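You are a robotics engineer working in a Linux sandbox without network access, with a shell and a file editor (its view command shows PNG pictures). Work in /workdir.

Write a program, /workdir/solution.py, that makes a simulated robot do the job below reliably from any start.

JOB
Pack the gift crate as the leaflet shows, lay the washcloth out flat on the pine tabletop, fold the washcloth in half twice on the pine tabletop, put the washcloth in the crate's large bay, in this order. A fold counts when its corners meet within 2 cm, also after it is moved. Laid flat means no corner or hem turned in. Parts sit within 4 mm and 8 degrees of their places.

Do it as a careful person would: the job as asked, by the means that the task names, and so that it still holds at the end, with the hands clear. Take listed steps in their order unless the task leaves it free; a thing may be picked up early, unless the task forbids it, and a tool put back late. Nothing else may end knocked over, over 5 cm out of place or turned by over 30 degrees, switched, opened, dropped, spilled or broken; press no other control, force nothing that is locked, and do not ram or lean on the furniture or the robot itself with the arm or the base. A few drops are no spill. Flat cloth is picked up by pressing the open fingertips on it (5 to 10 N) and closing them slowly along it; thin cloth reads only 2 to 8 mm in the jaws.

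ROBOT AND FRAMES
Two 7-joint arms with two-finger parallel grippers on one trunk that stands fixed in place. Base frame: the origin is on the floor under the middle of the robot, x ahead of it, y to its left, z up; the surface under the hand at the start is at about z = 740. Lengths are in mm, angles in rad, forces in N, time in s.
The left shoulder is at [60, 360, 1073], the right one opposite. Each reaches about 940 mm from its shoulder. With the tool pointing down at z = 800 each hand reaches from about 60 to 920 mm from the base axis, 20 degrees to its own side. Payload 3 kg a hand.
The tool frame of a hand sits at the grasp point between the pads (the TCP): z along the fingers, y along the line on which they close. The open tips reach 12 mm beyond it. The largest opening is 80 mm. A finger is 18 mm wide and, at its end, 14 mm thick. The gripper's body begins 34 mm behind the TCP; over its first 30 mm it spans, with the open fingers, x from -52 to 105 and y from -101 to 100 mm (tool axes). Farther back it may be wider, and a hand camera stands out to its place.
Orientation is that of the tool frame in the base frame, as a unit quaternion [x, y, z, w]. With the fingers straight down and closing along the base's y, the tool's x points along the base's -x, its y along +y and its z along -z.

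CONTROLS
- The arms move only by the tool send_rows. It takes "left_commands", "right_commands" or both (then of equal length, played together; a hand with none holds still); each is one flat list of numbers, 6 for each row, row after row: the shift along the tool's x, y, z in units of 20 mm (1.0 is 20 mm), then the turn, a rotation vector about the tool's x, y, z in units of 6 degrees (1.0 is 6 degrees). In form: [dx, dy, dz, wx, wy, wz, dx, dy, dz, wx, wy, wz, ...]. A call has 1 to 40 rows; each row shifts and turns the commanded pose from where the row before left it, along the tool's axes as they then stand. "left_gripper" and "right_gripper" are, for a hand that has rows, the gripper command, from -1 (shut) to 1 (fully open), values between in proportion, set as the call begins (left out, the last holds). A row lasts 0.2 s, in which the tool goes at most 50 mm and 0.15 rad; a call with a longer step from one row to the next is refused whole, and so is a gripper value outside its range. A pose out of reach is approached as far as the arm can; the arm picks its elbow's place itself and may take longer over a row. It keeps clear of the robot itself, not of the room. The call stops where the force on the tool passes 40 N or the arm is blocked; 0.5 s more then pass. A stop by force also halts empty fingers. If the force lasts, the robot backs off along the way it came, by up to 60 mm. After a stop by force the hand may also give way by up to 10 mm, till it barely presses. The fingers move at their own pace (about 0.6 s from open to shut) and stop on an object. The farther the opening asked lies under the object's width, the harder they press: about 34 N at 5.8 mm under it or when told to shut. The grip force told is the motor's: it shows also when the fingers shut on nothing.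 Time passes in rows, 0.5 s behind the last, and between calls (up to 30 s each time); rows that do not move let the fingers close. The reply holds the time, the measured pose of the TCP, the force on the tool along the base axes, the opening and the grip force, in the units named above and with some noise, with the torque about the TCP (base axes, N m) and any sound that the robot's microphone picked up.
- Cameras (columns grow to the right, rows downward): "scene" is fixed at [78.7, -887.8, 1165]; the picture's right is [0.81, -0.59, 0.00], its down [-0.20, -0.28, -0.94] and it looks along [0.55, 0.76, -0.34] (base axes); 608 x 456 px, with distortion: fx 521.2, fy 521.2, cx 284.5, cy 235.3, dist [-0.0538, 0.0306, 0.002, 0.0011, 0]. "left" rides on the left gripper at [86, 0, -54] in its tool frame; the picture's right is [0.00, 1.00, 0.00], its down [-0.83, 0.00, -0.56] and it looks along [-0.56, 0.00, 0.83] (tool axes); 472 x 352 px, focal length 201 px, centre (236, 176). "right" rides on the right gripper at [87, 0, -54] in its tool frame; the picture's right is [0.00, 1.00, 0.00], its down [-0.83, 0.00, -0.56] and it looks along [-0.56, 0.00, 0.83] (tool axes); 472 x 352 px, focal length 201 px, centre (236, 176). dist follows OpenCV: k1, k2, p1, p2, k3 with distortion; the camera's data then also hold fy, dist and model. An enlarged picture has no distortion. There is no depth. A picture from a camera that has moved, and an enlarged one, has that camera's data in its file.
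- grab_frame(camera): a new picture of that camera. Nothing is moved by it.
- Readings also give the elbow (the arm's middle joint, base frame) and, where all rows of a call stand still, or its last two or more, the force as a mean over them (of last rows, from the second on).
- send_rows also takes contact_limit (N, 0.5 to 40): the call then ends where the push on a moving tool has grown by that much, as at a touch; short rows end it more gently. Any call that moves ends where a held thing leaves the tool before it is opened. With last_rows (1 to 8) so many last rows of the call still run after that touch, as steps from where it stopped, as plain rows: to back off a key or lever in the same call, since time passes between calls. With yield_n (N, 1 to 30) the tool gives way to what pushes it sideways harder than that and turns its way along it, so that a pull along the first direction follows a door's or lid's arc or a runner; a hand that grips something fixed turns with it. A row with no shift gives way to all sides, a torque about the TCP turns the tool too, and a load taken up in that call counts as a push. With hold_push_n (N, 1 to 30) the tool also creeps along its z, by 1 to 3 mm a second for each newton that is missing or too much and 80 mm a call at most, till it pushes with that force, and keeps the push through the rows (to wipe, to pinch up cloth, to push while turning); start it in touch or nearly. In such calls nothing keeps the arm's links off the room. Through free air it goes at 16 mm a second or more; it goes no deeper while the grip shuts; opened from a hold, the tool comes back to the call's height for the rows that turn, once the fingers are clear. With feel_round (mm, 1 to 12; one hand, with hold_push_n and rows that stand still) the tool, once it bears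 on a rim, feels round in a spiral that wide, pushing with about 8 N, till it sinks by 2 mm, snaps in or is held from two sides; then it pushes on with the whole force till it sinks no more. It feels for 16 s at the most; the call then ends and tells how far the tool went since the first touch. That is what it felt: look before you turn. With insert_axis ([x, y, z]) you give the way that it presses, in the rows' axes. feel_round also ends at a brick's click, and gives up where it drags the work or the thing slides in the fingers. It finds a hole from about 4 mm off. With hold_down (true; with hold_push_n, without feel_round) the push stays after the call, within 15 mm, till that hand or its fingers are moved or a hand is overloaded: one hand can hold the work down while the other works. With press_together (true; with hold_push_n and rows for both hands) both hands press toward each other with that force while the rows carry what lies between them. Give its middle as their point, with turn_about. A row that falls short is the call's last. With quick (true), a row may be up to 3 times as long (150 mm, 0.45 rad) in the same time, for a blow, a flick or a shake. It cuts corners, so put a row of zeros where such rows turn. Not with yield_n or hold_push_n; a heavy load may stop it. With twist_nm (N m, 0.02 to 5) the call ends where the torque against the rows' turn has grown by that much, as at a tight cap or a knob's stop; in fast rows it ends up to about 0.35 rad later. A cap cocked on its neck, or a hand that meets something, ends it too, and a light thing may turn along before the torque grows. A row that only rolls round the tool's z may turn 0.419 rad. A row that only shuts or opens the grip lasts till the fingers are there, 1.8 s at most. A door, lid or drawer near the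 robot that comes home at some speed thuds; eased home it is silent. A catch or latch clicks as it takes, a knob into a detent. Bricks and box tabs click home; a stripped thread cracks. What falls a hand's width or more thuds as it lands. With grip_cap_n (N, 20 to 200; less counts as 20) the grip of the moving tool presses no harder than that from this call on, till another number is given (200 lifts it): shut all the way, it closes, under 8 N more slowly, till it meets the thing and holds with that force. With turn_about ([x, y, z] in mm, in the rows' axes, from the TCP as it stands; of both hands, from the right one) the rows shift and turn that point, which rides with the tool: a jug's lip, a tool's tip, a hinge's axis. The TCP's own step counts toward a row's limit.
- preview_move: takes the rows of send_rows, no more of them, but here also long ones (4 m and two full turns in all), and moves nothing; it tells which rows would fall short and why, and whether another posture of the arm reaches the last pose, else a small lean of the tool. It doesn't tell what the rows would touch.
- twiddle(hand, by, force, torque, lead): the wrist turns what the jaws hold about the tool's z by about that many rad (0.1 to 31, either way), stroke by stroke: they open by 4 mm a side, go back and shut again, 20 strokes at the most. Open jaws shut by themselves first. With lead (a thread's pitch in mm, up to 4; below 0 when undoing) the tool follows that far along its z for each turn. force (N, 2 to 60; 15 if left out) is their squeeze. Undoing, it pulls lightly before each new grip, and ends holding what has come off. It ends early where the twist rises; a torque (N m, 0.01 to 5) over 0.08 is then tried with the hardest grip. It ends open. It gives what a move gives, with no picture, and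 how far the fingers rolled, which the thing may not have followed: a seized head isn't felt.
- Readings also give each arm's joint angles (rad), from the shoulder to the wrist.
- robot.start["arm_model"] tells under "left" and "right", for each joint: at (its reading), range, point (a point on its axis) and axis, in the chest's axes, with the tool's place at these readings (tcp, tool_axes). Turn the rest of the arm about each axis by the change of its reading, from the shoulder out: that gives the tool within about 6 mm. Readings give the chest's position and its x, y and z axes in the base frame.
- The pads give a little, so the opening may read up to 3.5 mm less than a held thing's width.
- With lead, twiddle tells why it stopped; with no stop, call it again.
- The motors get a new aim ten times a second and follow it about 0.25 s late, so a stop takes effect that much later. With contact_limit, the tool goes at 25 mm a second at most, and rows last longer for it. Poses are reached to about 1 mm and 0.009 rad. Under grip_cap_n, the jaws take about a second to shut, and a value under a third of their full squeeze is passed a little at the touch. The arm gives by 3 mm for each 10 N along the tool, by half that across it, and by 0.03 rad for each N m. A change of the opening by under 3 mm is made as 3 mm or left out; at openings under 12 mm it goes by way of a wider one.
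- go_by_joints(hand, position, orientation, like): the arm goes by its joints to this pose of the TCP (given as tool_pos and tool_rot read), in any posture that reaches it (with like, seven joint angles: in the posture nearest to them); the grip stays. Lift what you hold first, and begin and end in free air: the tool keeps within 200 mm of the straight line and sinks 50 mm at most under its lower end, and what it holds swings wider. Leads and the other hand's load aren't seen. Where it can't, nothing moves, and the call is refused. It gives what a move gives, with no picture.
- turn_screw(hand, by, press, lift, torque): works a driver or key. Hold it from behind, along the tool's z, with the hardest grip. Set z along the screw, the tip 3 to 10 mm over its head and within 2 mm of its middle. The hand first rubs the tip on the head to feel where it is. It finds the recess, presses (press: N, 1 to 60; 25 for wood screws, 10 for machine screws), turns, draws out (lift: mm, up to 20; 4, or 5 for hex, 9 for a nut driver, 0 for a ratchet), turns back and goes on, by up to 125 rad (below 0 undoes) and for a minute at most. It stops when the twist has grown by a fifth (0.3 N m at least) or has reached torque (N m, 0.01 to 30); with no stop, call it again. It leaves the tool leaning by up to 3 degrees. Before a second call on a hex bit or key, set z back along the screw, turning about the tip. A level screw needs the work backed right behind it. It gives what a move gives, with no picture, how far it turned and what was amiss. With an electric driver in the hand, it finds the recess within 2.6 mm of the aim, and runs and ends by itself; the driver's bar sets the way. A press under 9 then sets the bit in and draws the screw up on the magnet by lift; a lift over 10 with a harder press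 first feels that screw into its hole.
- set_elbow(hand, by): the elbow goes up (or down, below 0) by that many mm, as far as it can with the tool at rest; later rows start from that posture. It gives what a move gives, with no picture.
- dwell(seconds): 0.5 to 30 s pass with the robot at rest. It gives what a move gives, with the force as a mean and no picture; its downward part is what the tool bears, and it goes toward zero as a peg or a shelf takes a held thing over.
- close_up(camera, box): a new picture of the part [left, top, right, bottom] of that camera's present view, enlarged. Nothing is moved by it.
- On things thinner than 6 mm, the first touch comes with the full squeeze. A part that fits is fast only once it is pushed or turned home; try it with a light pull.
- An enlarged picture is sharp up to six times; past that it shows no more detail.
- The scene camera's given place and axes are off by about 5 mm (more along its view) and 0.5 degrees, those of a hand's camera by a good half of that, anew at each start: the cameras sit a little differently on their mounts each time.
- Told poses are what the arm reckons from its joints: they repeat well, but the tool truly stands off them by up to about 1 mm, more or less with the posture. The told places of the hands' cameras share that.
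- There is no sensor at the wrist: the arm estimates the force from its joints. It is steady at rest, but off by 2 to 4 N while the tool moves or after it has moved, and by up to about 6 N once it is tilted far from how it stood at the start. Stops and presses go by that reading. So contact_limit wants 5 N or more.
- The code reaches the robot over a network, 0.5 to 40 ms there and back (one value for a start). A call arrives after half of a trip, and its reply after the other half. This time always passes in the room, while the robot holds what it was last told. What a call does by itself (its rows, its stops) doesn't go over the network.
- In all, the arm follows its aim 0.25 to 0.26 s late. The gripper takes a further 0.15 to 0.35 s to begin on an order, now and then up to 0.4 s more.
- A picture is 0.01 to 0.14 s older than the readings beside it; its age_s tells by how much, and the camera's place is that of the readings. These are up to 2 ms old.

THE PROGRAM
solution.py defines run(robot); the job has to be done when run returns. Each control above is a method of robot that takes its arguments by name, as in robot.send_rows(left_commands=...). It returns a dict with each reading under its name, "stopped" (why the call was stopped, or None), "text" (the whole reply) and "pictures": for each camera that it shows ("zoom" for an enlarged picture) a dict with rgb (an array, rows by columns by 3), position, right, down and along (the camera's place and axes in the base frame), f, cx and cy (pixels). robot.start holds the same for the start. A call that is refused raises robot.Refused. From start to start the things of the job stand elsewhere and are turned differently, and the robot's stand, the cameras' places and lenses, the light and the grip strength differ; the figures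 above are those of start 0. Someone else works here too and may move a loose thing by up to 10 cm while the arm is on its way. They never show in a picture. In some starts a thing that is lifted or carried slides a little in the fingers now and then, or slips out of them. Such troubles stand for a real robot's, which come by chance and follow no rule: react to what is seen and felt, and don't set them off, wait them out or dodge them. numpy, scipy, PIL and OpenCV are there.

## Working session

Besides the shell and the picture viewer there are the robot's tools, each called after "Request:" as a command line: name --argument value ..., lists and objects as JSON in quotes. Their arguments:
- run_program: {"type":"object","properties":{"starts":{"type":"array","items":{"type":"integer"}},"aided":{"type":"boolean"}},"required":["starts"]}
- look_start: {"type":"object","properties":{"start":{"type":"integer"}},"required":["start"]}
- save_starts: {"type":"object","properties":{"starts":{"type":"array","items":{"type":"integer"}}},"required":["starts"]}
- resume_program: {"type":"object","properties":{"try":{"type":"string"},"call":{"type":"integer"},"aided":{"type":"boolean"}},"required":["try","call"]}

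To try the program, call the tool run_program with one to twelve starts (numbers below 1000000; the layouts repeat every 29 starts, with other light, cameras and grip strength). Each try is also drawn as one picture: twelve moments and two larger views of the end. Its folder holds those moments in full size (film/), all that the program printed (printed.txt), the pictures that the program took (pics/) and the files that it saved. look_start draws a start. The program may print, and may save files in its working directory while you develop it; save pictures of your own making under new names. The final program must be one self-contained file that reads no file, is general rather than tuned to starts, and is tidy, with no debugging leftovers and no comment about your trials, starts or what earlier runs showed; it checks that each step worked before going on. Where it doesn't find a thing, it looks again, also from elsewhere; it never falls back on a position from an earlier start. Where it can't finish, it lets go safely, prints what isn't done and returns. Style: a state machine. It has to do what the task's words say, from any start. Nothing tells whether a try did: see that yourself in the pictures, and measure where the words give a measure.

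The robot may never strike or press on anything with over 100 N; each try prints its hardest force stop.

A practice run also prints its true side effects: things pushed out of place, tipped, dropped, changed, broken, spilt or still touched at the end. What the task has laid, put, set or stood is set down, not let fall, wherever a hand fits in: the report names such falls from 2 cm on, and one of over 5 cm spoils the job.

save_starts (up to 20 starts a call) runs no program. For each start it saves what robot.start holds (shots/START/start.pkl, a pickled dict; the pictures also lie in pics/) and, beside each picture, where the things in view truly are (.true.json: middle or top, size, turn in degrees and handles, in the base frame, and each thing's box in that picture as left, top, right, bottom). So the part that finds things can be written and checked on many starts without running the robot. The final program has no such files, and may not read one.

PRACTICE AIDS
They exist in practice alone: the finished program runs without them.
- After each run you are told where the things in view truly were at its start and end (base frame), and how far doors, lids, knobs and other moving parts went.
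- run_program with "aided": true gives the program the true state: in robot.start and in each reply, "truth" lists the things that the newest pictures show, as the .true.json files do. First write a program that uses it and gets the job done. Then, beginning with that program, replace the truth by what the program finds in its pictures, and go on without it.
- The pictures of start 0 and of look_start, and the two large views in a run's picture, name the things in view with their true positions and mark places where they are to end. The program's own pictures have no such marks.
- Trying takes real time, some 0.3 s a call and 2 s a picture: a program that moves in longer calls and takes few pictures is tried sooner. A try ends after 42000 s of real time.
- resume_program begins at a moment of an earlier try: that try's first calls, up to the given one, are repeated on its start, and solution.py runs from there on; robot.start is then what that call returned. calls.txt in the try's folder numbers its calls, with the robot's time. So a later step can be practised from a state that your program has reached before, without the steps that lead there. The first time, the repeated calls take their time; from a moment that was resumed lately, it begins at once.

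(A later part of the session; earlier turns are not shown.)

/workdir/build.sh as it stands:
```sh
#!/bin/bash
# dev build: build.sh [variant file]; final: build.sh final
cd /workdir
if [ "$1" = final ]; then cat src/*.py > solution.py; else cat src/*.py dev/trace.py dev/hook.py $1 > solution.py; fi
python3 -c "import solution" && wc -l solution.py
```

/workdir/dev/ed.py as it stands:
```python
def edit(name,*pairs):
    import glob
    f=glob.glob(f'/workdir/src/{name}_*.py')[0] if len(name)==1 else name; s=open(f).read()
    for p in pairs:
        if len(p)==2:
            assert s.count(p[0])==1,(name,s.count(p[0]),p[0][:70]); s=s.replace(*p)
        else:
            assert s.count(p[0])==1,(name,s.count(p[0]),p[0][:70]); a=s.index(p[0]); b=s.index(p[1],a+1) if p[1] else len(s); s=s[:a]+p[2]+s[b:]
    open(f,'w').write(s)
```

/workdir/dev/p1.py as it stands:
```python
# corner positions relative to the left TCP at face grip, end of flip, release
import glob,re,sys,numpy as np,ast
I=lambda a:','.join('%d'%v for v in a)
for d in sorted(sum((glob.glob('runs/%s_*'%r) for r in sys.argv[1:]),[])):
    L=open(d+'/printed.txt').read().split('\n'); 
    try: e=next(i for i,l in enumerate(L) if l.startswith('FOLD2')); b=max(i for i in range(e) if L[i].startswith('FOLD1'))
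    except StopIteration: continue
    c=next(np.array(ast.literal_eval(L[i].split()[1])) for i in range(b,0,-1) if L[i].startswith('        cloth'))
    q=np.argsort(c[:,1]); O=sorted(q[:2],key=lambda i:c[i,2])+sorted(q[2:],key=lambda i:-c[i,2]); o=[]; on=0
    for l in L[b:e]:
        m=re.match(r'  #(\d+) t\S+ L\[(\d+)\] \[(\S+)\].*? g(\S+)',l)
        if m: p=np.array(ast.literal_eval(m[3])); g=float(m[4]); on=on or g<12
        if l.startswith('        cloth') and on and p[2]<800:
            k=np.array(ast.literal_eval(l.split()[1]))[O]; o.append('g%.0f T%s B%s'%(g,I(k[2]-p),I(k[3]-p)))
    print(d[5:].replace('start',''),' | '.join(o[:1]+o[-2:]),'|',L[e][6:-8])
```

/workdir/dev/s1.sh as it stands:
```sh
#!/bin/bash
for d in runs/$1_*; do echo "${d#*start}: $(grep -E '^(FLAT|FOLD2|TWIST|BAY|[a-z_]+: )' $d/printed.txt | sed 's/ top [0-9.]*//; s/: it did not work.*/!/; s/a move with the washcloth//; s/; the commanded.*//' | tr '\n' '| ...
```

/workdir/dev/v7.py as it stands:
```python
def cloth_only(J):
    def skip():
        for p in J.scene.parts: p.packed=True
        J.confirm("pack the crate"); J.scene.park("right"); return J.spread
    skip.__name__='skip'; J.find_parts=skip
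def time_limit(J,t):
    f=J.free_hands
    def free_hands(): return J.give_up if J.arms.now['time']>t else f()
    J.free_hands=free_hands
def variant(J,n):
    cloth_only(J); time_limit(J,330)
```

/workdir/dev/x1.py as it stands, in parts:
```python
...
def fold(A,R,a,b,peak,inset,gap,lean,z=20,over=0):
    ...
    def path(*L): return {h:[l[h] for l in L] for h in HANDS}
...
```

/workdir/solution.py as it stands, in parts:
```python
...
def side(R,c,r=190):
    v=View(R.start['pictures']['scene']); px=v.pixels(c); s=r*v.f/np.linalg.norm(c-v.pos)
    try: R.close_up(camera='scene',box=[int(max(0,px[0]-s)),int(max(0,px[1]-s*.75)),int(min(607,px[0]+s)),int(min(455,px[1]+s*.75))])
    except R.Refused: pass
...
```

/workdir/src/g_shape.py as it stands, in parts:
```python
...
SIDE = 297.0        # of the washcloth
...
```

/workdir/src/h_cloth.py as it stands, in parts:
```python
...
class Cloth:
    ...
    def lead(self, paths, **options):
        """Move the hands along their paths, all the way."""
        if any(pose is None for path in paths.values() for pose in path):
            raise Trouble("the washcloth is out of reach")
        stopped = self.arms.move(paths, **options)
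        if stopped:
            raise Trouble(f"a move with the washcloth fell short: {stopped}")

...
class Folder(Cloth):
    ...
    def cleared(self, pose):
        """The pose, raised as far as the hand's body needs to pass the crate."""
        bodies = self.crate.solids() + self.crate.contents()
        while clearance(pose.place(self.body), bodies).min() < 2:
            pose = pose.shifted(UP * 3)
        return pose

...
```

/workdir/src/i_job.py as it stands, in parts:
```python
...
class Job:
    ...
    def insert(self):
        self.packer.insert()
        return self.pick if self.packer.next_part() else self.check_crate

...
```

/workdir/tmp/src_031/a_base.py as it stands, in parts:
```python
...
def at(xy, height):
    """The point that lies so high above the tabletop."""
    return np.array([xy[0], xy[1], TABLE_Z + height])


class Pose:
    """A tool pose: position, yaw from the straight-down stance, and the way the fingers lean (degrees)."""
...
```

Request:
resume_program --try "032_start275" --call 110 --aided true

```text
start 275: the program ran to its end; ended at 226 s after 10 calls; force stops 0; side effects: none; picture: runs/038_start275/film.png
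truly, at the start (base frame, mm): crate divider middle [693.0, -186.0, 771.0], turned 0.0 degrees; bubble bath bottle middle [715.0, -275.0, 782.0], turned 66.0 degrees; lip balm middle [571.0, -158.0, 769.0], turned 84.0 degrees; guest soap middle [849.0, -341.0, 760.0], turned 101.0 degrees; gift ball middle [638.0, -289.0, 765.0], turned -86.0 degrees; gift ball middle [827.0, -250.0, 765.0], turned 129.0 degrees; gift ball middle [559.0, -256.0, 765.0], turned -77.0 degrees; washcloth middle [726.0, 301.0, 759.0], its own corners [[738.0, 394.0, 743.0], [663.0, 314.0, 743.0], [757.0, 129.0, 743.0], [836.0, 338.0, 744.0]], 38% lying open; pine tabletop top [798.0, 40.0, 740.0], turned -90.0 degrees; crate's large bay top [642.0, -25.0, 745.0], turned -90.0 degrees; divider rest middle [693.0, -186.0, 749.0], turned -90.0 degrees; pine gift crate middle [706.0, -25.0, 760.0], turned -90.0 degrees
truly, at the end (base frame, mm): crate divider middle [693.0, -186.0, 771.0], turned 0.0 degrees; bubble bath bottle middle [715.0, -275.0, 782.0], turned 66.0 degrees; lip balm middle [571.0, -158.0, 769.0], turned 84.0 degrees; guest soap middle [849.0, -341.0, 760.0], turned 101.0 degrees; gift ball middle [638.0, -289.0, 765.0], turned -86.0 degrees; gift ball middle [827.0, -250.0, 765.0], turned 129.0 degrees; gift ball middle [559.0, -256.0, 765.0], turned -77.0 degrees; washcloth middle [600.0, 272.0, 753.0], its own corners [[667.0, 207.0, 748.0], [673.0, 201.0, 754.0], [675.0, 209.0, 759.0], [665.0, 209.0, 743.0]], 26% lying open; crate's large bay top [642.0, -25.0, 745.0], turned -90.0 degrees; pine gift crate middle [706.0, -25.0, 760.0], turned -90.0 degrees; divider rest middle [693.0, -186.0, 749.0], turned -90.0 degrees
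  #1 t214.4 L[1] [615.2,228.3,785.2] y-0.1 l[0.3,30.0] F[0.4,2.0,0.6] g5.2 
        cloth [[667,207,749],[644,205,758],[665,228,809],[665,209,743]] 0.25 809.0 
  #2 t215.5 L[2] [615.2,236.4,795.1] y-0.1 l[0.2,18.6] F[-0.5,0.3,0.6] g5.0 
        cloth [[667,207,749],[648,207,772],[664,244,821],[665,209,743]] 0.25 821.0 
  #3 t216.8 L[4] [611.1,283.0,839.3] y-0.1 l[-0.2,11.9] F[-0.3,-0.3,0.6] g5.0 
        cloth [[667,207,749],[665,262,841],[660,296,863],[665,209,743]] 0.26 863.0 
  #4 t218.1 L[4] [606.9,338.2,874.2] y-0.0 l[0.1,0.0] F[2.6,-0.2,0.3] g5.0 
        cloth [[667,207,749],[663,323,883],[655,359,895],[665,209,743]] 0.27 895.0 
  #5 t219.0 L[2] [604.9,367.6,878.0] y-0.3 l[-0.2,-15.3] F[2.3,-0.5,0.3] g5.0 
        cloth [[667,207,749],[662,358,890],[651,395,892],[665,209,743]] 0.32 897.0 
  #6 t220.6 L[5] [611.7,283.4,839.8] y0.0 l[0.2,11.7] F[-0.3,0.0,1.4] g5.0 
        cloth [[667,207,749],[665,261,841],[661,295,863],[665,209,743]] 0.27 863.0 
  #7 t221.9 L[4] [615.4,235.9,794.5] y0.3 l[-0.1,17.9] F[-0.2,0.0,2.3] g5.2 
        cloth [[667,207,749],[668,213,787],[665,242,818],[665,209,743]] 0.25 818.0 
  #8 t222.9 L[2] [614.8,222.0,774.7] y-0.2 l[0.2,30.3] F[-0.6,0.7,1.9] g5.2 
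        cloth [[667,207,749],[669,203,766],[665,221,799],[665,209,743]] 0.24 799.0 
  #9 t224.0 L[1] [614.7,222.3,774.6] y-0.1 l[0.1,30.1] F[-0.2,0.6,2.2] g30.2 
        cloth [[667,207,749],[670,201,757],[673,208,764],[665,209,743]] 0.26 783.0 
  #10 t225.9 L[7] [614.7,197.9,904.3] y0.2 l[-0.2,-0.1] F[0.9,-0.2,1.0] g30.2 
        cloth [[667,207,748],[673,201,754],[675,209,759],[665,209,743]] 0.26 777.0 
(-129, 45, 30) T[28, -23, -27] B[49, 0, 23]
(-122, 55, 18) T[32, -29, -23] B[48, 7, 25]
(-75, 100, 12) T[53, -21, 1] B[48, 13, 23]
(-20, 135, 0) T[56, -15, 8] B[48, 20, 20]
(10, 138, -15) T[57, -9, 12] B[46, 27, 14]
(-75, 100, 12) T[53, -22, 1] B[49, 11, 23]
(-122, 55, 18) T[52, -22, -7] B[49, 6, 23]
(-136, 35, 30) T[54, -19, -8] B[50, -1, 24]
end T[58, 3, -150] B[60, 11, -145]
[[2, -2, 5], [8, -8, 11], [10, 0, 16]]
```

```bash
cd /workdir && python3 - <<'E'
import sys; sys.path.insert(0,'dev')
from ed import edit
edit('h',
("(10, 138, 10), (-75, 100, 25), (-122, 55, 30), (-136, 35, 30))","(10, 138, 10), (-75, 100, 12), (-120, 58, 14), (-131, 42, 20), (-136, 35, 30))"),
('''        self.lead({"left": [self.cleared(pose) for pose in path]}, step=20)
''','''        self.lead({"left": path[:-3]}, step=20)
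        self.lead({"left": path[-3:]}, step=11)     # slowly and upright, or the inner corner droops and is turned under
'''),
('''        path = [Pose(at((x + shift * share, right[1] + SIDE / 2 + aside), height), 0, (0, lean))
''','''        path = [self.cleared(Pose(at((x + shift * share, right[1] + SIDE / 2 + aside), height), 0, (0, lean)))
'''),
("FLIP_SHIFT = 1.0","FLIP_SHIFT = 2.0"))
E
awk 'length>120' src/*.py; python3 dev/dry.py 0 15 19 | cut -c1-200; ./build.sh dev/v7.py
```

```text
0 [648.5 -10. ] The job is done.
   t375 cpu14 l[400 105 760] l[0 0] -9 | l[506 -32 796] l[  0 -44] -12
15 [797.5 140. ] The job is done.
   t456 cpu22 
19 [648.5 -60. ] The job is done.
   t357 cpu13 l[506 -82 796] l[  0 -44] -16
2407 solution.py
```

Request:
run_program --starts '[294,295,296,297,298,299,300,301,315,317,318,338]' --aided true

```text
start 294: the program ran to its end; ended at 273 s after 133 calls; force stops 0; side effects: none; picture: runs/039_start294/film.png
truly, at the start (base frame, mm): crate divider middle [553.0, -227.0, 771.0], turned -1.0 degrees; bubble bath bottle middle [568.0, -406.0, 782.0], turned 153.0 degrees; lip balm middle [636.0, -381.0, 769.0], turned -91.0 degrees; guest soap middle [701.0, -269.0, 760.0], turned 30.0 degrees; gift ball middle [498.0, -303.0, 765.0], turned 121.0 degrees; gift ball middle [741.0, -336.0, 765.0], turned 0.0 degrees; gift ball middle [604.0, -318.0, 765.0], turned 65.0 degrees; washcloth middle [600.0, 254.0, 759.0], its own corners [[618.0, 344.0, 743.0], [537.0, 273.0, 743.0], [628.0, 81.0, 743.0], [710.0, 279.0, 744.0]], 37% lying open; pine tabletop top [698.0, -10.0, 740.0], turned -90.0 degrees; crate's large bay top [542.0, -75.0, 745.0], turned -90.0 degrees; divider rest middle [553.0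, -227.0, 749.0], turned -91.0 degrees; light switch rocker middle [984.0, -380.0, 1193.0], turned to 7.0 degrees (shut -7.0, open 7.0); leaflet middle [882.0, -200.0, 873.0], turned -90.0 degrees; pine gift crate middle [606.0, -75.0, 760.0], turned -90.0 degrees
truly, at the end (base frame, mm): crate divider middle [553.0, -228.0, 771.0], turned -1.0 degrees; bubble bath bottle middle [568.0, -406.0, 782.0], turned 153.0 degrees; lip balm middle [636.0, -381.0, 769.0], turned -91.0 degrees; guest soap middle [701.0, -269.0, 760.0], turned 30.0 degrees; gift ball middle [498.0, -303.0, 765.0], turned 121.0 degrees; gift ball middle [741.0, -336.0, 765.0], turned 0.0 degrees; gift ball middle [604.0, -318.0, 765.0], turned 65.0 degrees; washcloth middle [544.0, -77.0, 759.0], its own corners [[612.0, -6.0, 754.0], [618.0, -13.0, 757.0], [612.0, -12.0, 764.0], [608.0, -7.0, 749.0]], 28% lying open; pine tabletop top [698.0, -10.0, 740.0], turned -90.0 degrees; crate's large bay top [542.0, -75.0, 745.0], turned -90.0 degrees
truly, parts that move: light switch rocker turns from -7 (shut) to 7 (open) degrees: 7 at the start, 7 to 7 on the way, 7 at the end
cene', 'box': [112, 237, 312, 387]}
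BAY [[4,1,5],[10,-6,8],[4,-5,15]] max 12 top 44.0
  #132 t270.4 L[11] [452.6,379.4,1058.9] y-0.1 l[-13.8,0.0] F[-0.4,-2.2,2.1] g80.1 
  #133 t272.6 L[0] [453.1,379.5,1059.1] y-0.1 l[-13.8,0.0] F[0.4,-1.8,1.5] g80.1 hand=left position=[452.6,379.4,1058.9] like=[-0.488,-0.311,0.45,2.396,0.0,1.295,-0.017] orientation=[0.001,0.993,0.0,-0.12]
The job is done.
CPU 9

start 295: the program ran to its end; ended at 261 s after 130 calls; force stops 0; side effects: none; picture: runs/039_start295/film.png
truly, at the start (base frame, mm): crate divider middle [604.0, -137.0, 771.0], turned -4.0 degrees; bubble bath bottle middle [544.0, -300.0, 782.0], turned 22.0 degrees; lip balm middle [567.0, -235.0, 769.0], turned -47.0 degrees; guest soap middle [625.0, -233.0, 760.0], turned -128.0 degrees; gift ball middle [450.0, -268.0, 765.0], turned 36.0 degrees; gift ball middle [732.0, -239.0, 765.0], turned 100.0 degrees; gift ball middle [444.0, -143.0, 765.0], turned 90.0 degrees; washcloth middle [587.0, 372.0, 759.0], its own corners [[574.0, 469.0, 744.0], [524.0, 377.0, 743.0], [639.0, 209.0, 743.0], [686.0, 431.0, 747.0]], 36% lying open; pine tabletop top [698.0, 90.0, 740.0], turned -90.0 degrees; crate's large bay top [542.0, 25.0, 745.0], turned -90.0 degrees; divider rest middle [604.0, -137.0, 749.0], turned -94.0 degrees; leaflet middle [882.0, -100.0, 873.0], turned -90.0 degrees; pine gift crate middle [606.0, 25.0, 760.0], turned -90.0 degrees; light switch rocker middle [984.0, -280.0, 1193.0], turned to 7.0 degrees (shut -7.0, open 7.0)
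truly, at the end (base frame, mm): crate divider middle [604.0, -137.0, 771.0], turned -4.0 degrees; bubble bath bottle middle [544.0, -300.0, 782.0], turned 22.0 degrees; lip balm middle [567.0, -235.0, 769.0], turned -47.0 degrees; guest soap middle [625.0, -233.0, 760.0], turned -128.0 degrees; gift ball middle [450.0, -268.0, 765.0], turned 36.0 degrees; gift ball middle [732.0, -239.0, 765.0], turned 100.0 degrees; gift ball middle [444.0, -143.0, 765.0], turned 90.0 degrees; washcloth middle [544.0, 22.0, 759.0], its own corners [[611.0, 92.0, 754.0], [619.0, 89.0, 759.0], [613.0, 89.0, 765.0], [608.0, 91.0, 749.0]], 27% lying open; pine tabletop top [698.0, 90.0, 740.0], turned -90.0 degrees; crate's large bay top [542.0, 24.0, 745.0], turned -90.0 degrees
truly, parts that move: light switch rocker turns from -7 (shut) to 7 (open) degrees: 7 at the start, 7 to 7 on the way, 7 at the end
 [156, 152, 309, 247]}
  crate [605.1  24.1   0.3   0. ] 0.3
  #128 close_up {'camera': 'left', 'box': [82, 0, 381, 211]}
INBAY 0.26 [148. 152. 149. 149.] [1. 2. 5. 5.] True
  #129 close_up {'camera': 'scene', 'box': [132, 223, 304, 352]}
BAY [[3,1,5],[11,-2,10],[5,-2,16]] max 11 top 42.0
  #130 t260.6 L[9] [449.2,380.6,1058.8] y-0.1 l[-13.9,-0.1] F[-0.2,-1.3,-1.2] g80.1 
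The job is done.
CPU 10

start 296: the program ran to its end; ended at 276 s after 133 calls; force stops 0; side effects: none; picture: runs/039_start296/film.png
truly, at the start (base frame, mm): crate divider middle [588.0, -225.0, 771.0], turned 2.0 degrees; bubble bath bottle middle [566.0, -405.0, 782.0], turned -175.0 degrees; lip balm middle [635.0, -278.0, 769.0], turned -152.0 degrees; guest soap middle [719.0, -307.0, 760.0], turned -4.0 degrees; gift ball middle [554.0, -333.0, 765.0], turned 156.0 degrees; gift ball middle [734.0, -370.0, 765.0], turned -154.0 degrees; gift ball middle [448.0, -305.0, 765.0], turned -110.0 degrees; washcloth middle [593.0, 240.0, 759.0], its own corners [[577.0, 329.0, 743.0], [529.0, 234.0, 743.0], [681.0, 88.0, 743.0], [686.0, 300.0, 743.0]], 36% lying open; pine tabletop top [698.0, -10.0, 740.0], turned -90.0 degrees; crate's large bay top [542.0, -75.0, 745.0], turned -90.0 degrees; divider rest middle [588.0, -225.0, 749.0], turned -88.0 degrees; pine gift crate middle [606.0, -75.0, 760.0], turned -90.0 degrees; light switch rocker middle [984.0, -380.0, 1193.0], turned to 7.0 degrees (shut -7.0, open 7.0); leaflet middle [882.0, -200.0, 873.0], turned -90.0 degrees
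truly, at the end (base frame, mm): crate divider middle [588.0, -224.0, 771.0], turned 2.0 degrees; bubble bath bottle middle [566.0, -405.0, 782.0], turned -175.0 degrees; lip balm middle [635.0, -278.0, 769.0], turned -152.0 degrees; guest soap middle [719.0, -307.0, 760.0], turned -4.0 degrees; gift ball middle [554.0, -333.0, 765.0], turned 156.0 degrees; gift ball middle [734.0, -370.0, 765.0], turned -154.0 degrees; gift ball middle [448.0, -305.0, 765.0], turned -110.0 degrees; washcloth middle [544.0, -77.0, 759.0], its own corners [[611.0, -8.0, 754.0], [618.0, -12.0, 759.0], [611.0, -11.0, 765.0], [609.0, -9.0, 749.0]], 27% lying open; pine tabletop top [698.0, -10.0, 740.0], turned -90.0 degrees; crate's large bay top [541.0, -75.0, 745.0], turned -90.0 degrees
truly, parts that move: light switch rocker turns from -7 (shut) to 7 (open) degrees: 7 at the start, 7 to 7 on the way, 7 at the end
scene', 'box': [130, 224, 304, 355]}
BAY [[2,1,5],[9,-3,10],[2,-2,16]] max 9 top 40.0
  #132 t273.4 L[11] [450.6,379.6,1059.8] y0.0 l[-14.0,0.0] F[-1.1,-1.3,-0.3] g79.6 
  #133 t275.7 L[0] [450.4,379.7,1059.4] y0.0 l[-14.0,-0.1] F[0.3,-1.0,-0.7] g79.6 hand=left position=[450.6,379.6,1059.8] like=[-0.488,-0.316,0.45,2.398,0.0,1.302,-0.016] orientation=[0.0,0.993,0.0,-0.122]
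The job is done.
CPU 9

start 297: the program ran to its end; ended at 269 s after 138 calls; force stops 0; side effects: none; picture: runs/039_start297/film.png
truly, at the start (base frame, mm): crate divider middle [646.0, -137.0, 771.0], turned -11.0 degrees; bubble bath bottle middle [522.0, -307.0, 782.0], turned 178.0 degrees; lip balm middle [492.0, -204.0, 769.0], turned 136.0 degrees; guest soap middle [470.0, -142.0, 760.0], turned -84.0 degrees; gift ball middle [445.0, -311.0, 765.0], turned 55.0 degrees; gift ball middle [731.0, -242.0, 765.0], turned 9.0 degrees; gift ball middle [592.0, -256.0, 765.0], turned -121.0 degrees; washcloth middle [574.0, 334.0, 759.0], its own corners [[590.0, 427.0, 743.0], [513.0, 348.0, 743.0], [600.0, 158.0, 743.0], [680.0, 362.0, 744.0]], 37% lying open; pine tabletop top [698.0, 90.0, 740.0], turned -90.0 degrees; crate's large bay top [541.0, 25.0, 745.0], turned -90.0 degrees; divider rest middle [646.0, -137.0, 749.0], turned -101.0 degrees; pine gift crate middle [606.0, 25.0, 760.0], turned -90.0 degrees
truly, at the end (base frame, mm): crate divider middle [646.0, -137.0, 771.0], turned -11.0 degrees; bubble bath bottle middle [522.0, -307.0, 782.0], turned 178.0 degrees; lip balm middle [492.0, -204.0, 769.0], turned 136.0 degrees; guest soap middle [470.0, -142.0, 760.0], turned -84.0 degrees; gift ball middle [445.0, -311.0, 765.0], turned 55.0 degrees; gift ball middle [731.0, -242.0, 765.0], turned 9.0 degrees; gift ball middle [592.0, -256.0, 765.0], turned -121.0 degrees; washcloth middle [541.0, 24.0, 760.0], its own corners [[604.0, 98.0, 754.0], [616.0, 88.0, 757.0], [610.0, 89.0, 764.0], [603.0, 96.0, 749.0]], 27% lying open; pine tabletop top [698.0, 90.0, 740.0], turned -90.0 degrees; crate's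 large bay top [541.0, 25.0, 745.0], turned -90.0 degrees
161, 152, 313, 246]}
  crate [604.3  24.4   0.2   0. ] 0.31
  #136 close_up {'camera': 'left', 'box': [89, 0, 388, 211]}
INBAY 0.26 [149. 156. 149. 149.] [ 3.  3. 10.  5.] True
  #137 close_up {'camera': 'scene', 'box': [173, 164, 337, 287]}
BAY [[1,2,5],[13,-8,8],[7,-7,15]] max 16 top 45.0
  #138 t269.3 L[9] [450.9,379.4,1059.7] y0.1 l[-13.8,-0.1] F[-0.8,-0.3,0.7] g79.8 
The job is done.
CPU 10

start 298: the program ran to its end; ended at 269 s after 133 calls; force stops 0; side effects: none; picture: runs/039_start298/film.png
truly, at the start (base frame, mm): crate divider middle [578.0, -180.0, 771.0], turned -9.0 degrees; bubble bath bottle middle [554.0, -353.0, 782.0], turned -114.0 degrees; lip balm middle [723.0, -159.0, 769.0], turned -63.0 degrees; guest soap middle [643.0, -286.0, 760.0], turned 142.0 degrees; gift ball middle [741.0, -301.0, 765.0], turned -163.0 degrees; gift ball middle [554.0, -284.0, 765.0], turned -175.0 degrees; gift ball middle [453.0, -285.0, 765.0], turned 162.0 degrees; washcloth middle [683.0, 290.0, 759.0], its own corners [[698.0, 384.0, 743.0], [621.0, 304.0, 743.0], [711.0, 113.0, 743.0], [789.0, 320.0, 745.0]], 37% lying open; pine tabletop top [748.0, 40.0, 740.0], turned -90.0 degrees; crate's large bay top [592.0, -25.0, 745.0], turned -90.0 degrees; divider rest middle [578.0, -180.0, 749.0], turned -99.0 degrees; pine gift crate middle [656.0, -25.0, 760.0], turned -90.0 degrees
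truly, at the end (base frame, mm): crate divider middle [578.0, -180.0, 771.0], turned -9.0 degrees; bubble bath bottle middle [554.0, -353.0, 782.0], turned -114.0 degrees; lip balm middle [723.0, -159.0, 769.0], turned -63.0 degrees; guest soap middle [643.0, -286.0, 760.0], turned 142.0 degrees; gift ball middle [741.0, -301.0, 765.0], turned -163.0 degrees; gift ball middle [554.0, -284.0, 765.0], turned -175.0 degrees; gift ball middle [453.0, -285.0, 765.0], turned 162.0 degrees; washcloth middle [591.0, -29.0, 759.0], its own corners [[658.0, 42.0, 754.0], [666.0, 35.0, 758.0], [663.0, 34.0, 764.0], [654.0, 43.0, 749.0]], 27% lying open; pine tabletop top [748.0, 40.0, 740.0], turned -90.0 degrees; crate's large bay top [592.0, -25.0, 745.0], turned -90.0 degrees
truly, parts that move: light switch rocker turns from -7 (shut) to 7 (open) degrees: 7 at the start, 7 to 7 on the way, 7 at the end
', 'box': [122, 218, 295, 348]}
BAY [[4,-1,5],[12,-8,9],[9,-9,15]] max 14 top 46.0
  #132 t267.9 L[11] [449.2,380.6,1059.4] y0.2 l[-14.0,-0.3] F[-0.6,0.4,-0.1] g80.0 
  #133 t269.4 L[0] [449.1,380.2,1059.2] y0.1 l[-14.0,-0.2] F[0.0,0.1,0.2] g80.0 hand=left position=[449.2,380.6,1059.4] like=[-0.494,-0.321,0.45,2.403,0.0,1.3,-0.017] orientation=[-0.002,0.993,-0.002,-0.122]
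The job is done.
CPU 10

start 299: the program ran to its end; ended at 265 s after 131 calls; force stops 0; side effects: none; picture: runs/039_start299/film.png
truly, at the start (base frame, mm): crate divider middle [622.0, -169.0, 771.0], turned 0.0 degrees; bubble bath bottle middle [630.0, -266.0, 782.0], turned -10.0 degrees; lip balm middle [794.0, -242.0, 769.0], turned -160.0 degrees; guest soap middle [676.0, -326.0, 760.0], turned 5.0 degrees; gift ball middle [519.0, -344.0, 765.0], turned -90.0 degrees; gift ball middle [717.0, -261.0, 765.0], turned -46.0 degrees; gift ball middle [535.0, -274.0, 765.0], turned 160.0 degrees; washcloth middle [608.0, 291.0, 759.0], its own corners [[622.0, 379.0, 743.0], [547.0, 304.0, 743.0], [641.0, 116.0, 743.0], [710.0, 320.0, 744.0]], 37% lying open; pine tabletop top [748.0, 40.0, 740.0], turned -90.0 degrees; crate's large bay top [592.0, -25.0, 745.0], turned -90.0 degrees; divider rest middle [622.0, -169.0, 749.0], turned -90.0 degrees; pine gift crate middle [656.0, -25.0, 760.0], turned -90.0 degrees; leaflet middle [936.0, -157.0, 873.0], turned -90.0 degrees
truly, at the end (base frame, mm): crate divider middle [622.0, -169.0, 771.0], turned 0.0 degrees; bubble bath bottle middle [630.0, -266.0, 782.0], turned -10.0 degrees; lip balm middle [794.0, -242.0, 769.0], turned -160.0 degrees; guest soap middle [676.0, -326.0, 760.0], turned 5.0 degrees; gift ball middle [519.0, -344.0, 765.0], turned -90.0 degrees; gift ball middle [717.0, -261.0, 765.0], turned -46.0 degrees; gift ball middle [535.0, -274.0, 765.0], turned 160.0 degrees; washcloth middle [592.0, -28.0, 759.0], its own corners [[658.0, 44.0, 754.0], [666.0, 36.0, 757.0], [659.0, 37.0, 764.0], [655.0, 44.0, 749.0]], 27% lying open; pine tabletop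 top [748.0, 40.0, 740.0], turned -90.0 degrees; crate's large bay top [592.0, -25.0, 745.0], turned -90.0 degrees
truly, parts that move: light switch rocker turns from -7 (shut) to 7 (open) degrees: 7 at the start, 7 to 7 on the way, 7 at the end
ne', 'box': [142, 221, 322, 356]}
BAY [[3,0,5],[11,-8,8],[4,-7,15]] max 14 top 43.0
  #130 t262.2 L[11] [450.9,379.4,1058.8] y0.1 l[-13.9,-0.0] F[0.4,-0.3,-1.1] g79.9 
  #131 t264.5 L[0] [451.1,379.6,1058.8] y0.2 l[-13.9,-0.0] F[1.2,-1.3,-0.3] g79.9 hand=left position=[450.9,379.4,1058.8] like=[-0.488,-0.314,0.45,2.4,0.0,1.297,-0.012] orientation=[-0.001,0.993,0.0,-0.121]
The job is done.
CPU 10

start 300: the program ran to its end; ended at 264 s after 131 calls; force stops 0; side effects: none; picture: runs/039_start300/film.png
truly, at the start (base frame, mm): crate divider middle [581.0, -177.0, 771.0], turned -2.0 degrees; bubble bath bottle middle [695.0, -345.0, 782.0], turned 84.0 degrees; lip balm middle [737.0, -166.0, 769.0], turned -31.0 degrees; guest soap middle [575.0, -342.0, 760.0], turned 121.0 degrees; gift ball middle [487.0, -269.0, 765.0], turned 138.0 degrees; gift ball middle [619.0, -262.0, 765.0], turned -113.0 degrees; gift ball middle [435.0, -188.0, 765.0], turned -128.0 degrees; washcloth middle [620.0, 304.0, 760.0], its own corners [[668.0, 399.0, 743.0], [573.0, 339.0, 743.0], [583.0, 138.0, 743.0], [733.0, 281.0, 744.0]], 36% lying open; pine tabletop top [698.0, 40.0, 740.0], turned -90.0 degrees; crate's large bay top [542.0, -25.0, 745.0], turned -90.0 degrees; divider rest middle [581.0, -177.0, 749.0], turned -92.0 degrees; leaflet middle [882.0, -150.0, 873.0], turned -90.0 degrees; pine gift crate middle [606.0, -25.0, 760.0], turned -90.0 degrees
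truly, at the end (base frame, mm): crate divider middle [581.0, -177.0, 771.0], turned -2.0 degrees; bubble bath bottle middle [695.0, -345.0, 782.0], turned 84.0 degrees; lip balm middle [737.0, -166.0, 769.0], turned -31.0 degrees; guest soap middle [575.0, -342.0, 760.0], turned 121.0 degrees; gift ball middle [487.0, -269.0, 765.0], turned 138.0 degrees; gift ball middle [619.0, -262.0, 765.0], turned -113.0 degrees; gift ball middle [435.0, -188.0, 765.0], turned -128.0 degrees; washcloth middle [542.0, -26.0, 758.0], its own corners [[608.0, 47.0, 754.0], [616.0, 39.0, 758.0], [608.0, 39.0, 765.0], [605.0, 47.0, 749.0]], 28% lying open; pine tabletop top [698.0, 40.0, 740.0], turned -90.0 degrees; crate's large bay top [542.0, -25.0, 745.0], turned -90.0 degrees
6, 153, 310, 248]}
  crate [605.1 -24.5   0.4   0. ] 0.27
  #129 close_up {'camera': 'left', 'box': [80, 0, 383, 212]}
INBAY 0.26 [150. 155. 152. 149.] [ 5.  4. 10.  7.] True
  #130 close_up {'camera': 'scene', 'box': [202, 169, 382, 304]}
BAY [[3,0,5],[11,-8,9],[3,-8,16]] max 14 top 40.0
  #131 t264.0 L[10] [449.3,380.6,1059.6] y-0.0 l[-13.9,-0.1] F[-0.2,-0.2,-1.0] g79.9 
The job is done.
CPU 9

start 301: the program ran to its end; ended at 268 s after 132 calls; force stops 0; side effects: none; picture: runs/039_start301/film.png
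truly, at the start (base frame, mm): crate divider middle [622.0, -168.0, 771.0], turned 0.0 degrees; bubble bath bottle middle [548.0, -231.0, 782.0], turned 125.0 degrees; lip balm middle [632.0, -339.0, 769.0], turned 169.0 degrees; guest soap middle [562.0, -341.0, 760.0], turned -136.0 degrees; gift ball middle [673.0, -268.0, 765.0], turned -64.0 degrees; gift ball middle [414.0, -214.0, 765.0], turned 108.0 degrees; gift ball middle [491.0, -298.0, 765.0], turned -89.0 degrees; washcloth middle [567.0, 301.0, 759.0], its own corners [[618.0, 396.0, 743.0], [519.0, 338.0, 743.0], [531.0, 135.0, 743.0], [684.0, 276.0, 744.0]], 35% lying open; pine tabletop top [698.0, 40.0, 740.0], turned -90.0 degrees; crate's large bay top [542.0, -25.0, 745.0], turned -90.0 degrees; divider rest middle [622.0, -168.0, 749.0], turned -90.0 degrees; pine gift crate middle [606.0, -25.0, 760.0], turned -90.0 degrees; leaflet middle [882.0, -150.0, 873.0], turned -90.0 degrees
truly, at the end (base frame, mm): crate divider middle [622.0, -166.0, 771.0], turned 0.0 degrees; bubble bath bottle middle [548.0, -231.0, 782.0], turned 125.0 degrees; lip balm middle [632.0, -339.0, 769.0], turned 169.0 degrees; guest soap middle [562.0, -341.0, 760.0], turned -136.0 degrees; gift ball middle [673.0, -268.0, 765.0], turned -64.0 degrees; gift ball middle [414.0, -214.0, 765.0], turned 108.0 degrees; gift ball middle [491.0, -298.0, 765.0], turned -89.0 degrees; washcloth middle [544.0, -27.0, 759.0], its own corners [[611.0, 44.0, 754.0], [619.0, 37.0, 758.0], [613.0, 38.0, 765.0], [608.0, 43.0, 749.0]], 27% lying open; pine tabletop top [698.0, 40.0, 740.0], turned -90.0 degrees; crate's large bay top [542.0, -25.0, 745.0], turned -90.0 degrees
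x': [159, 153, 312, 247]}
  crate [604.3 -23.4   0.    0. ] 0.29
  #130 close_up {'camera': 'left', 'box': [87, 0, 386, 211]}
INBAY 0.26 [148. 155. 151. 149.] [2. 2. 8. 5.] True
  #131 close_up {'camera': 'scene', 'box': [213, 161, 365, 275]}
BAY [[3,1,5],[11,-6,9],[5,-5,16]] max 13 top 41.0
  #132 t268.5 L[10] [448.9,378.7,1060.3] y0.0 l[-13.9,0.0] F[1.5,-0.6,-1.8] g79.9 
The job is done.
CPU 9

start 315: the program ran to its end; ended at 274 s after 136 calls; force stops 0; side effects: none; picture: runs/039_start315/film.png
truly, at the start (base frame, mm): crate divider middle [707.0, -83.0, 771.0], turned 7.0 degrees; bubble bath bottle middle [780.0, -170.0, 782.0], turned 39.0 degrees; lip balm middle [724.0, -251.0, 769.0], turned -149.0 degrees; guest soap middle [528.0, -244.0, 760.0], turned -17.0 degrees; gift ball middle [632.0, -190.0, 765.0], turned 36.0 degrees; gift ball middle [714.0, -165.0, 765.0], turned -172.0 degrees; gift ball middle [522.0, -101.0, 765.0], turned 149.0 degrees; washcloth middle [696.0, 398.0, 757.0], its own corners [[725.0, 491.0, 743.0], [634.0, 425.0, 743.0], [693.0, 222.0, 743.0], [820.0, 410.0, 743.0]], 41% lying open; pine tabletop top [798.0, 140.0, 740.0], turned -90.0 degrees; crate's large bay top [641.0, 75.0, 745.0], turned -90.0 degrees; divider rest middle [707.0, -83.0, 749.0], turned -83.0 degrees; pine gift crate middle [706.0, 75.0, 760.0], turned -90.0 degrees; leaflet middle [982.0, -50.0, 873.0], turned -90.0 degrees
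truly, at the end (base frame, mm): crate divider middle [707.0, -83.0, 771.0], turned 7.0 degrees; bubble bath bottle middle [780.0, -170.0, 782.0], turned 39.0 degrees; lip balm middle [724.0, -251.0, 769.0], turned -149.0 degrees; guest soap middle [528.0, -244.0, 760.0], turned -17.0 degrees; gift ball middle [632.0, -190.0, 765.0], turned 36.0 degrees; gift ball middle [714.0, -165.0, 765.0], turned -172.0 degrees; gift ball middle [522.0, -101.0, 765.0], turned 149.0 degrees; washcloth middle [640.0, 71.0, 759.0], its own corners [[706.0, 142.0, 755.0], [717.0, 135.0, 758.0], [709.0, 134.0, 765.0], [706.0, 142.0, 749.0]], 28% lying open; pine tabletop top [798.0, 140.0, 740.0], turned -90.0 degrees; crate's large bay top [641.0, 75.0, 745.0], turned -90.0 degrees
truly, parts that move: light switch rocker turns from -7 (shut) to 7 (open) degrees: 7 at the start, 7 to 7 on the way, 7 at the end
x': [158, 153, 313, 248]}
  crate [705.8  77.6   0.1   0. ] 0.33
  #134 close_up {'camera': 'left', 'box': [85, 0, 386, 212]}
INBAY 0.26 [148. 153. 151. 148.] [3. 2. 9. 6.] True
  #135 close_up {'camera': 'scene', 'box': [185, 182, 370, 320]}
BAY [[0,0,6],[11,-7,9],[3,-8,16]] max 13 top 42.0
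  #136 t274.0 L[9] [451.5,379.0,1059.6] y-0.1 l[-14.0,0.0] F[0.0,-2.2,1.7] g79.8 
The job is done.
CPU 11

start 317: the program ran to its end; ended at 271 s after 132 calls; force stops 0; side effects: none; picture: runs/039_start317/film.png
truly, at the start (base frame, mm): crate divider middle [502.0, -273.0, 771.0], turned 4.0 degrees; bubble bath bottle middle [610.0, -360.0, 782.0], turned 179.0 degrees; lip balm middle [704.0, -447.0, 769.0], turned -43.0 degrees; guest soap middle [661.0, -308.0, 760.0], turned 17.0 degrees; gift ball middle [462.0, -361.0, 765.0], turned -88.0 degrees; gift ball middle [394.0, -448.0, 765.0], turned -77.0 degrees; gift ball middle [496.0, -441.0, 765.0], turned -67.0 degrees; washcloth middle [567.0, 202.0, 758.0], its own corners [[545.0, 289.0, 743.0], [504.0, 194.0, 743.0], [666.0, 56.0, 743.0], [658.0, 274.0, 744.0]], 36% lying open; pine tabletop top [648.0, -60.0, 740.0], turned -90.0 degrees; crate's large bay top [492.0, -125.0, 745.0], turned -90.0 degrees; divider rest middle [502.0, -273.0, 749.0], turned -86.0 degrees; pine gift crate middle [556.0, -125.0, 760.0], turned -90.0 degrees; leaflet middle [832.0, -250.0, 873.0], turned -90.0 degrees
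truly, at the end (base frame, mm): crate divider middle [502.0, -273.0, 771.0], turned 4.0 degrees; bubble bath bottle middle [610.0, -360.0, 782.0], turned 179.0 degrees; lip balm middle [704.0, -447.0, 769.0], turned -43.0 degrees; guest soap middle [661.0, -308.0, 760.0], turned 17.0 degrees; gift ball middle [462.0, -361.0, 765.0], turned -88.0 degrees; gift ball middle [394.0, -448.0, 765.0], turned -77.0 degrees; gift ball middle [496.0, -441.0, 765.0], turned -67.0 degrees; washcloth middle [490.0, -130.0, 758.0], its own corners [[556.0, -57.0, 755.0], [567.0, -61.0, 761.0], [557.0, -69.0, 767.0], [555.0, -60.0, 749.0]], 28% lying open; pine tabletop top [648.0, -60.0, 740.0], turned -90.0 degrees; crate's large bay top [491.0, -125.0, 745.0], turned -90.0 degrees; divider rest middle [502.0, -273.0, 749.0], turned -86.0 degrees
truly, parts that move: light switch rocker turns from -7 (shut) to 7 (open) degrees: 7 at the start, 7 to 7 on the way, 7 at the end
ne', 'box': [139, 210, 315, 341]}
BAY [[1,3,6],[12,-1,12],[2,-9,18]] max 13 top 38.0
  #131 t268.6 L[12] [450.7,379.1,1059.8] y0.1 l[-14.3,-0.0] F[-2.8,0.1,0.4] g79.8 
  #132 t270.9 L[0] [450.4,379.1,1060.0] y0.1 l[-14.3,-0.0] F[-2.5,0.3,0.1] g79.8 hand=left position=[450.7,379.1,1059.8] like=[-0.487,-0.312,0.45,2.395,0.0,1.307,-0.009] orientation=[-0.001,0.992,0.0,-0.124]
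The job is done.
CPU 9

start 318: the program ran to its end; ended at 270 s after 130 calls; force stops 0; side effects: none; picture: runs/039_start318/film.png
truly, at the start (base frame, mm): crate divider middle [661.0, -220.0, 771.0], turned -5.0 degrees; bubble bath bottle middle [666.0, -289.0, 782.0], turned -84.0 degrees; lip balm middle [579.0, -288.0, 769.0], turned -44.0 degrees; guest soap middle [732.0, -376.0, 760.0], turned -146.0 degrees; gift ball middle [508.0, -377.0, 765.0], turned 32.0 degrees; gift ball middle [822.0, -290.0, 765.0], turned 49.0 degrees; gift ball middle [629.0, -348.0, 765.0], turned 176.0 degrees; washcloth middle [720.0, 277.0, 760.0], its own corners [[768.0, 373.0, 743.0], [675.0, 308.0, 744.0], [679.0, 113.0, 743.0], [832.0, 260.0, 743.0]], 35% lying open; pine tabletop top [798.0, -10.0, 740.0], turned -90.0 degrees; crate's large bay top [642.0, -75.0, 745.0], turned -90.0 degrees; pine gift crate middle [706.0, -75.0, 760.0], turned -90.0 degrees
truly, at the end (base frame, mm): crate divider middle [661.0, -218.0, 771.0], turned -5.0 degrees; bubble bath bottle middle [666.0, -289.0, 782.0], turned -84.0 degrees; lip balm middle [579.0, -288.0, 769.0], turned -44.0 degrees; guest soap middle [732.0, -376.0, 760.0], turned -146.0 degrees; gift ball middle [508.0, -377.0, 765.0], turned 32.0 degrees; gift ball middle [822.0, -290.0, 765.0], turned 49.0 degrees; gift ball middle [629.0, -348.0, 765.0], turned 176.0 degrees; washcloth middle [645.0, -80.0, 760.0], its own corners [[708.0, -9.0, 755.0], [713.0, -11.0, 760.0], [717.0, -13.0, 765.0], [707.0, -10.0, 749.0]], 26% lying open; pine tabletop top [798.0, -10.0, 740.0], turned -90.0 degrees; crate's large bay top [642.0, -75.0, 745.0], turned -90.0 degrees
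truly, parts that move: light switch rocker turns from -7 (shut) to 7 (open) degrees: 7 at the start, 7 to 7 on the way, 7 at the end
 [178, 119, 343, 221]}
  crate [705.2 -75.1   0.1   0. ] 0.35
  #128 close_up {'camera': 'left', 'box': [84, 0, 472, 189]}
INBAY 0.24 [141. 147. 138. 153.] [3. 3. 4. 2.] True
  #129 close_up {'camera': 'scene', 'box': [172, 158, 339, 283]}
BAY [[1,1,6],[6,-1,11],[10,-3,16]] max 10 top 46.0
  #130 t269.5 L[12] [449.6,380.2,1060.0] y0.0 l[-13.9,-0.3] F[-2.0,-1.5,1.3] g79.9 
The job is done.
CPU 10

start 338: the program ran to its end; ended at 271 s after 132 calls; force stops 0; side effects: none; picture: runs/039_start338/film.png
truly, at the start (base frame, mm): crate divider middle [555.0, -279.0, 771.0], turned 2.0 degrees; bubble bath bottle middle [670.0, -378.0, 782.0], turned -34.0 degrees; lip balm middle [590.0, -462.0, 769.0], turned -118.0 degrees; guest soap middle [591.0, -394.0, 760.0], turned -118.0 degrees; gift ball middle [406.0, -326.0, 765.0], turned -111.0 degrees; gift ball middle [513.0, -360.0, 765.0], turned -90.0 degrees; gift ball middle [427.0, -423.0, 765.0], turned 38.0 degrees; washcloth middle [569.0, 198.0, 759.0], its own corners [[593.0, 291.0, 743.0], [508.0, 222.0, 743.0], [576.0, 22.0, 743.0], [677.0, 213.0, 743.0]], 37% lying open; pine tabletop top [648.0, -60.0, 740.0], turned -90.0 degrees; crate's large bay top [492.0, -125.0, 745.0], turned -90.0 degrees; divider rest middle [555.0, -279.0, 749.0], turned -88.0 degrees; pine gift crate middle [556.0, -125.0, 760.0], turned -90.0 degrees
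truly, at the end (base frame, mm): crate divider middle [555.0, -277.0, 771.0], turned 2.0 degrees; bubble bath bottle middle [670.0, -378.0, 782.0], turned -34.0 degrees; lip balm middle [590.0, -462.0, 769.0], turned -118.0 degrees; guest soap middle [591.0, -394.0, 760.0], turned -118.0 degrees; gift ball middle [406.0, -326.0, 765.0], turned -111.0 degrees; gift ball middle [513.0, -360.0, 765.0], turned -90.0 degrees; gift ball middle [427.0, -423.0, 765.0], turned 38.0 degrees; washcloth middle [492.0, -127.0, 758.0], its own corners [[555.0, -53.0, 755.0], [567.0, -60.0, 758.0], [558.0, -62.0, 765.0], [555.0, -53.0, 749.0]], 28% lying open; pine tabletop top [648.0, -60.0, 740.0], turned -90.0 degrees; crate's large bay top [492.0, -125.0, 745.0], turned -90.0 degrees; divider rest middle [555.0, -279.0, 749.0], turned -88.0 degrees
truly, parts that move: light switch rocker turns from -7 (shut) to 7 (open) degrees: 7 at the start, 7 to 7 on the way, 7 at the end
ne', 'box': [231, 198, 340, 280]}
BAY [[0,0,6],[12,-7,9],[3,-9,16]] max 14 top 44.0
  #131 t268.9 L[12] [449.1,380.3,1059.5] y-0.1 l[-14.0,0.0] F[-1.3,-1.2,-0.9] g80.0 
  #132 t270.5 L[0] [448.9,380.5,1059.4] y-0.1 l[-14.0,-0.3] F[0.0,-1.4,-1.5] g80.0 hand=left position=[449.1,380.3,1059.5] like=[-0.488,-0.319,0.45,2.403,0.0,1.3,-0.012] orientation=[0.001,0.993,0.0,-0.122]
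The job is done.
CPU 9
```

```bash
cd /workdir; dev/s1.sh 039 | sed 's/FLAT [0-9.]* [0-9.]*|FOLD2/F2/'; python3 dev/p1.py 039 | cut -c5-85
```

```text
294: F2 [[2,-1,5],[4,-6,10],[4,-6,16]] max 7|TWIST [[2,3,5],[5,8,10],[3,10,16]] max 10|BAY [[4,1,5],[10,-6,8],[4,-5,15]] max 12|
295: F2 [[3,-1,5],[7,-4,11],[5,-6,17]] max 8|TWIST [[2,4,4],[5,11,10],[4,13,20]] max 14|BAY [[3,1,5],[11,-2,10],[5,-2,16]] max 11|
296: F2 [[3,-2,5],[6,-6,11],[5,-4,17]] max 8|TWIST [[2,4,4],[5,10,8],[1,13,16]] max 13|BAY [[2,1,5],[9,-3,10],[2,-2,16]] max 9|
297: F2 [[2,-2,5],[3,-11,10],[2,-8,16]] max 11|TWIST [[1,3,5],[9,7,8],[4,8,15]] max 11|BAY [[1,2,5],[13,-8,8],[7,-7,15]] max 16|
298: F2 [[2,-1,5],[1,-9,11],[0,-9,17]] max 9|TWIST [[2,2,6],[8,6,11],[6,7,19]] max 10|BAY [[4,-1,5],[12,-8,9],[9,-9,15]] max 14|
299: F2 [[2,-1,5],[2,-7,11],[2,-4,17]] max 7|TWIST [[2,3,6],[6,7,10],[1,9,16]] max 9|BAY [[3,0,5],[11,-8,8],[4,-7,15]] max 14|
300: F2 [[3,-2,5],[4,-9,10],[3,-4,17]] max 10|TWIST [[3,3,5],[8,7,9],[1,8,16]] max 11|BAY [[3,0,5],[11,-8,9],[3,-8,16]] max 14|
301: F2 [[3,-1,5],[5,-6,11],[3,-6,17]] max 8|TWIST [[3,5,4],[6,10,10],[3,12,19]] max 12|BAY [[3,1,5],[11,-6,9],[5,-5,16]] max 13|
315: F2 [[3,0,5],[4,-7,11],[3,-3,17]] max 8|TWIST [[1,4,5],[6,8,12],[1,9,20]] max 10|BAY [[0,0,6],[11,-7,9],[3,-8,16]] max 13|
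317: F2 [[7,-3,5],[8,-11,11],[4,-6,17]] max 14|TWIST [[3,8,4],[9,11,11],[2,9,17]] max 14|BAY [[1,3,6],[12,-1,12],[2,-9,18]] max 13|
318: F2 [[2,-1,5],[6,-5,11],[5,-8,16]] max 9|TWIST [[2,2,5],[5,7,10],[7,9,16]] max 11|BAY [[1,1,6],[6,-1,11],[10,-3,16]] max 10|
338: F2 [[3,-2,5],[5,-10,10],[3,-8,16]] max 11|TWIST [[1,3,5],[9,8,9],[4,7,16]] max 12|BAY [[0,0,6],[12,-7,9],[3,-9,16]] max 14|
294 g6 T58,6,6 B57,12,1 | g6 T54,-18,-11 B52,-11,9 | g29 T56,-19,-19 B55,-21,-12 
295 g5 T59,1,4 B58,10,-5 | g5 T53,-14,-12 B57,-8,8 | g30 T56,-17,-19 B55,-19,-12 
296 g5 T58,5,5 B56,12,-2 | g5 T52,-16,-6 B51,3,19 | g30 T56,-20,-16 B55,-19,-9 | 
297 g5 T59,8,5 B56,13,0 | g5 T53,-22,-12 B52,-6,13 | g30 T56,-23,-19 B54,-21,-12 
298 g6 T57,6,4 B55,11,-1 | g5 T50,-19,-7 B50,2,20 | g30 T53,-21,-18 B51,-21,-11 |
299 g5 T57,5,7 B58,9,2 | g5 T52,-19,-8 B55,-14,0 | g30 T54,-21,-18 B54,-18,-12 | 
300 g5 T59,8,6 B57,10,1 | g5 T55,-17,-8 B53,-6,3 | g30 T55,-22,-18 B54,-18,-11 | 
301 g6 T60,2,3 B59,9,-5 | g6 T53,-17,-10 B57,-9,7 | g30 T57,-20,-18 B55,-20,-11 |
315 g5 T57,7,5 B56,9,0 | g5 T53,-18,-6 B48,-1,14 | g30 T54,-22,-15 B53,-19,-7 | [
317 g5 T57,7,1 B50,13,-5 | g5 T54,-17,-3 B47,-5,16 | g30 T56,-22,-12 B52,-16,-7 |
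318 g6 T58,6,3 B57,13,-2 | g5 T52,-19,-14 B51,-3,19 | g30 T56,-18,-17 B56,-21,-6 
338 g5 T57,9,6 B53,14,1 | g5 T52,-20,-9 B50,-10,8 | g30 T54,-23,-17 B51,-21,-9 | 
```

```bash
cd /workdir && python3 - <<'E'
import sys; sys.path.insert(0,'dev')
from ed import edit
edit('h',
("(-120, 58, 14), (-131, 42, 20), (-136, 35, 30))","(-116, 58, 14), (-126, 42, 20), (-131, 35, 28))"),
("FLIP_SHIFT = 2.0\n","FLIP_SHIFT = 4.0    # toward the hems, since the layers fan the other way as they are stowed\n    # The ways of the grip in the second fold and into the bay: (to the left, height, lean to the left).\n"),
('''        """Turn the strip end for end, with its hems to the far side."""
''','''        """Turn the strip end for end, so that the slacker end of its upper layer takes the short way round the fold."""
'''))
E
awk 'length>120' src/*.py; python3 dev/dry.py 0 15 | cut -c1-200; ./build.sh final; python3 -m pyflakes solution.py 2>/dev/null; cp solution.py tmp/sol_040.py; rm -rf tmp/src_040; cp -r src tmp/src_040; diff tmp/sol_031.py solution.py | grep -c '^[<>]'
```

```text
0 [648.5 -10. ] The job is done.
   t375 cpu13 l[400 105 760] l[0 0] -9 | l[506 -32 796] l[  0 -44] -12
15 [797.5 140. ] The job is done.
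   t456 cpu21 
2301 solution.py
87
```

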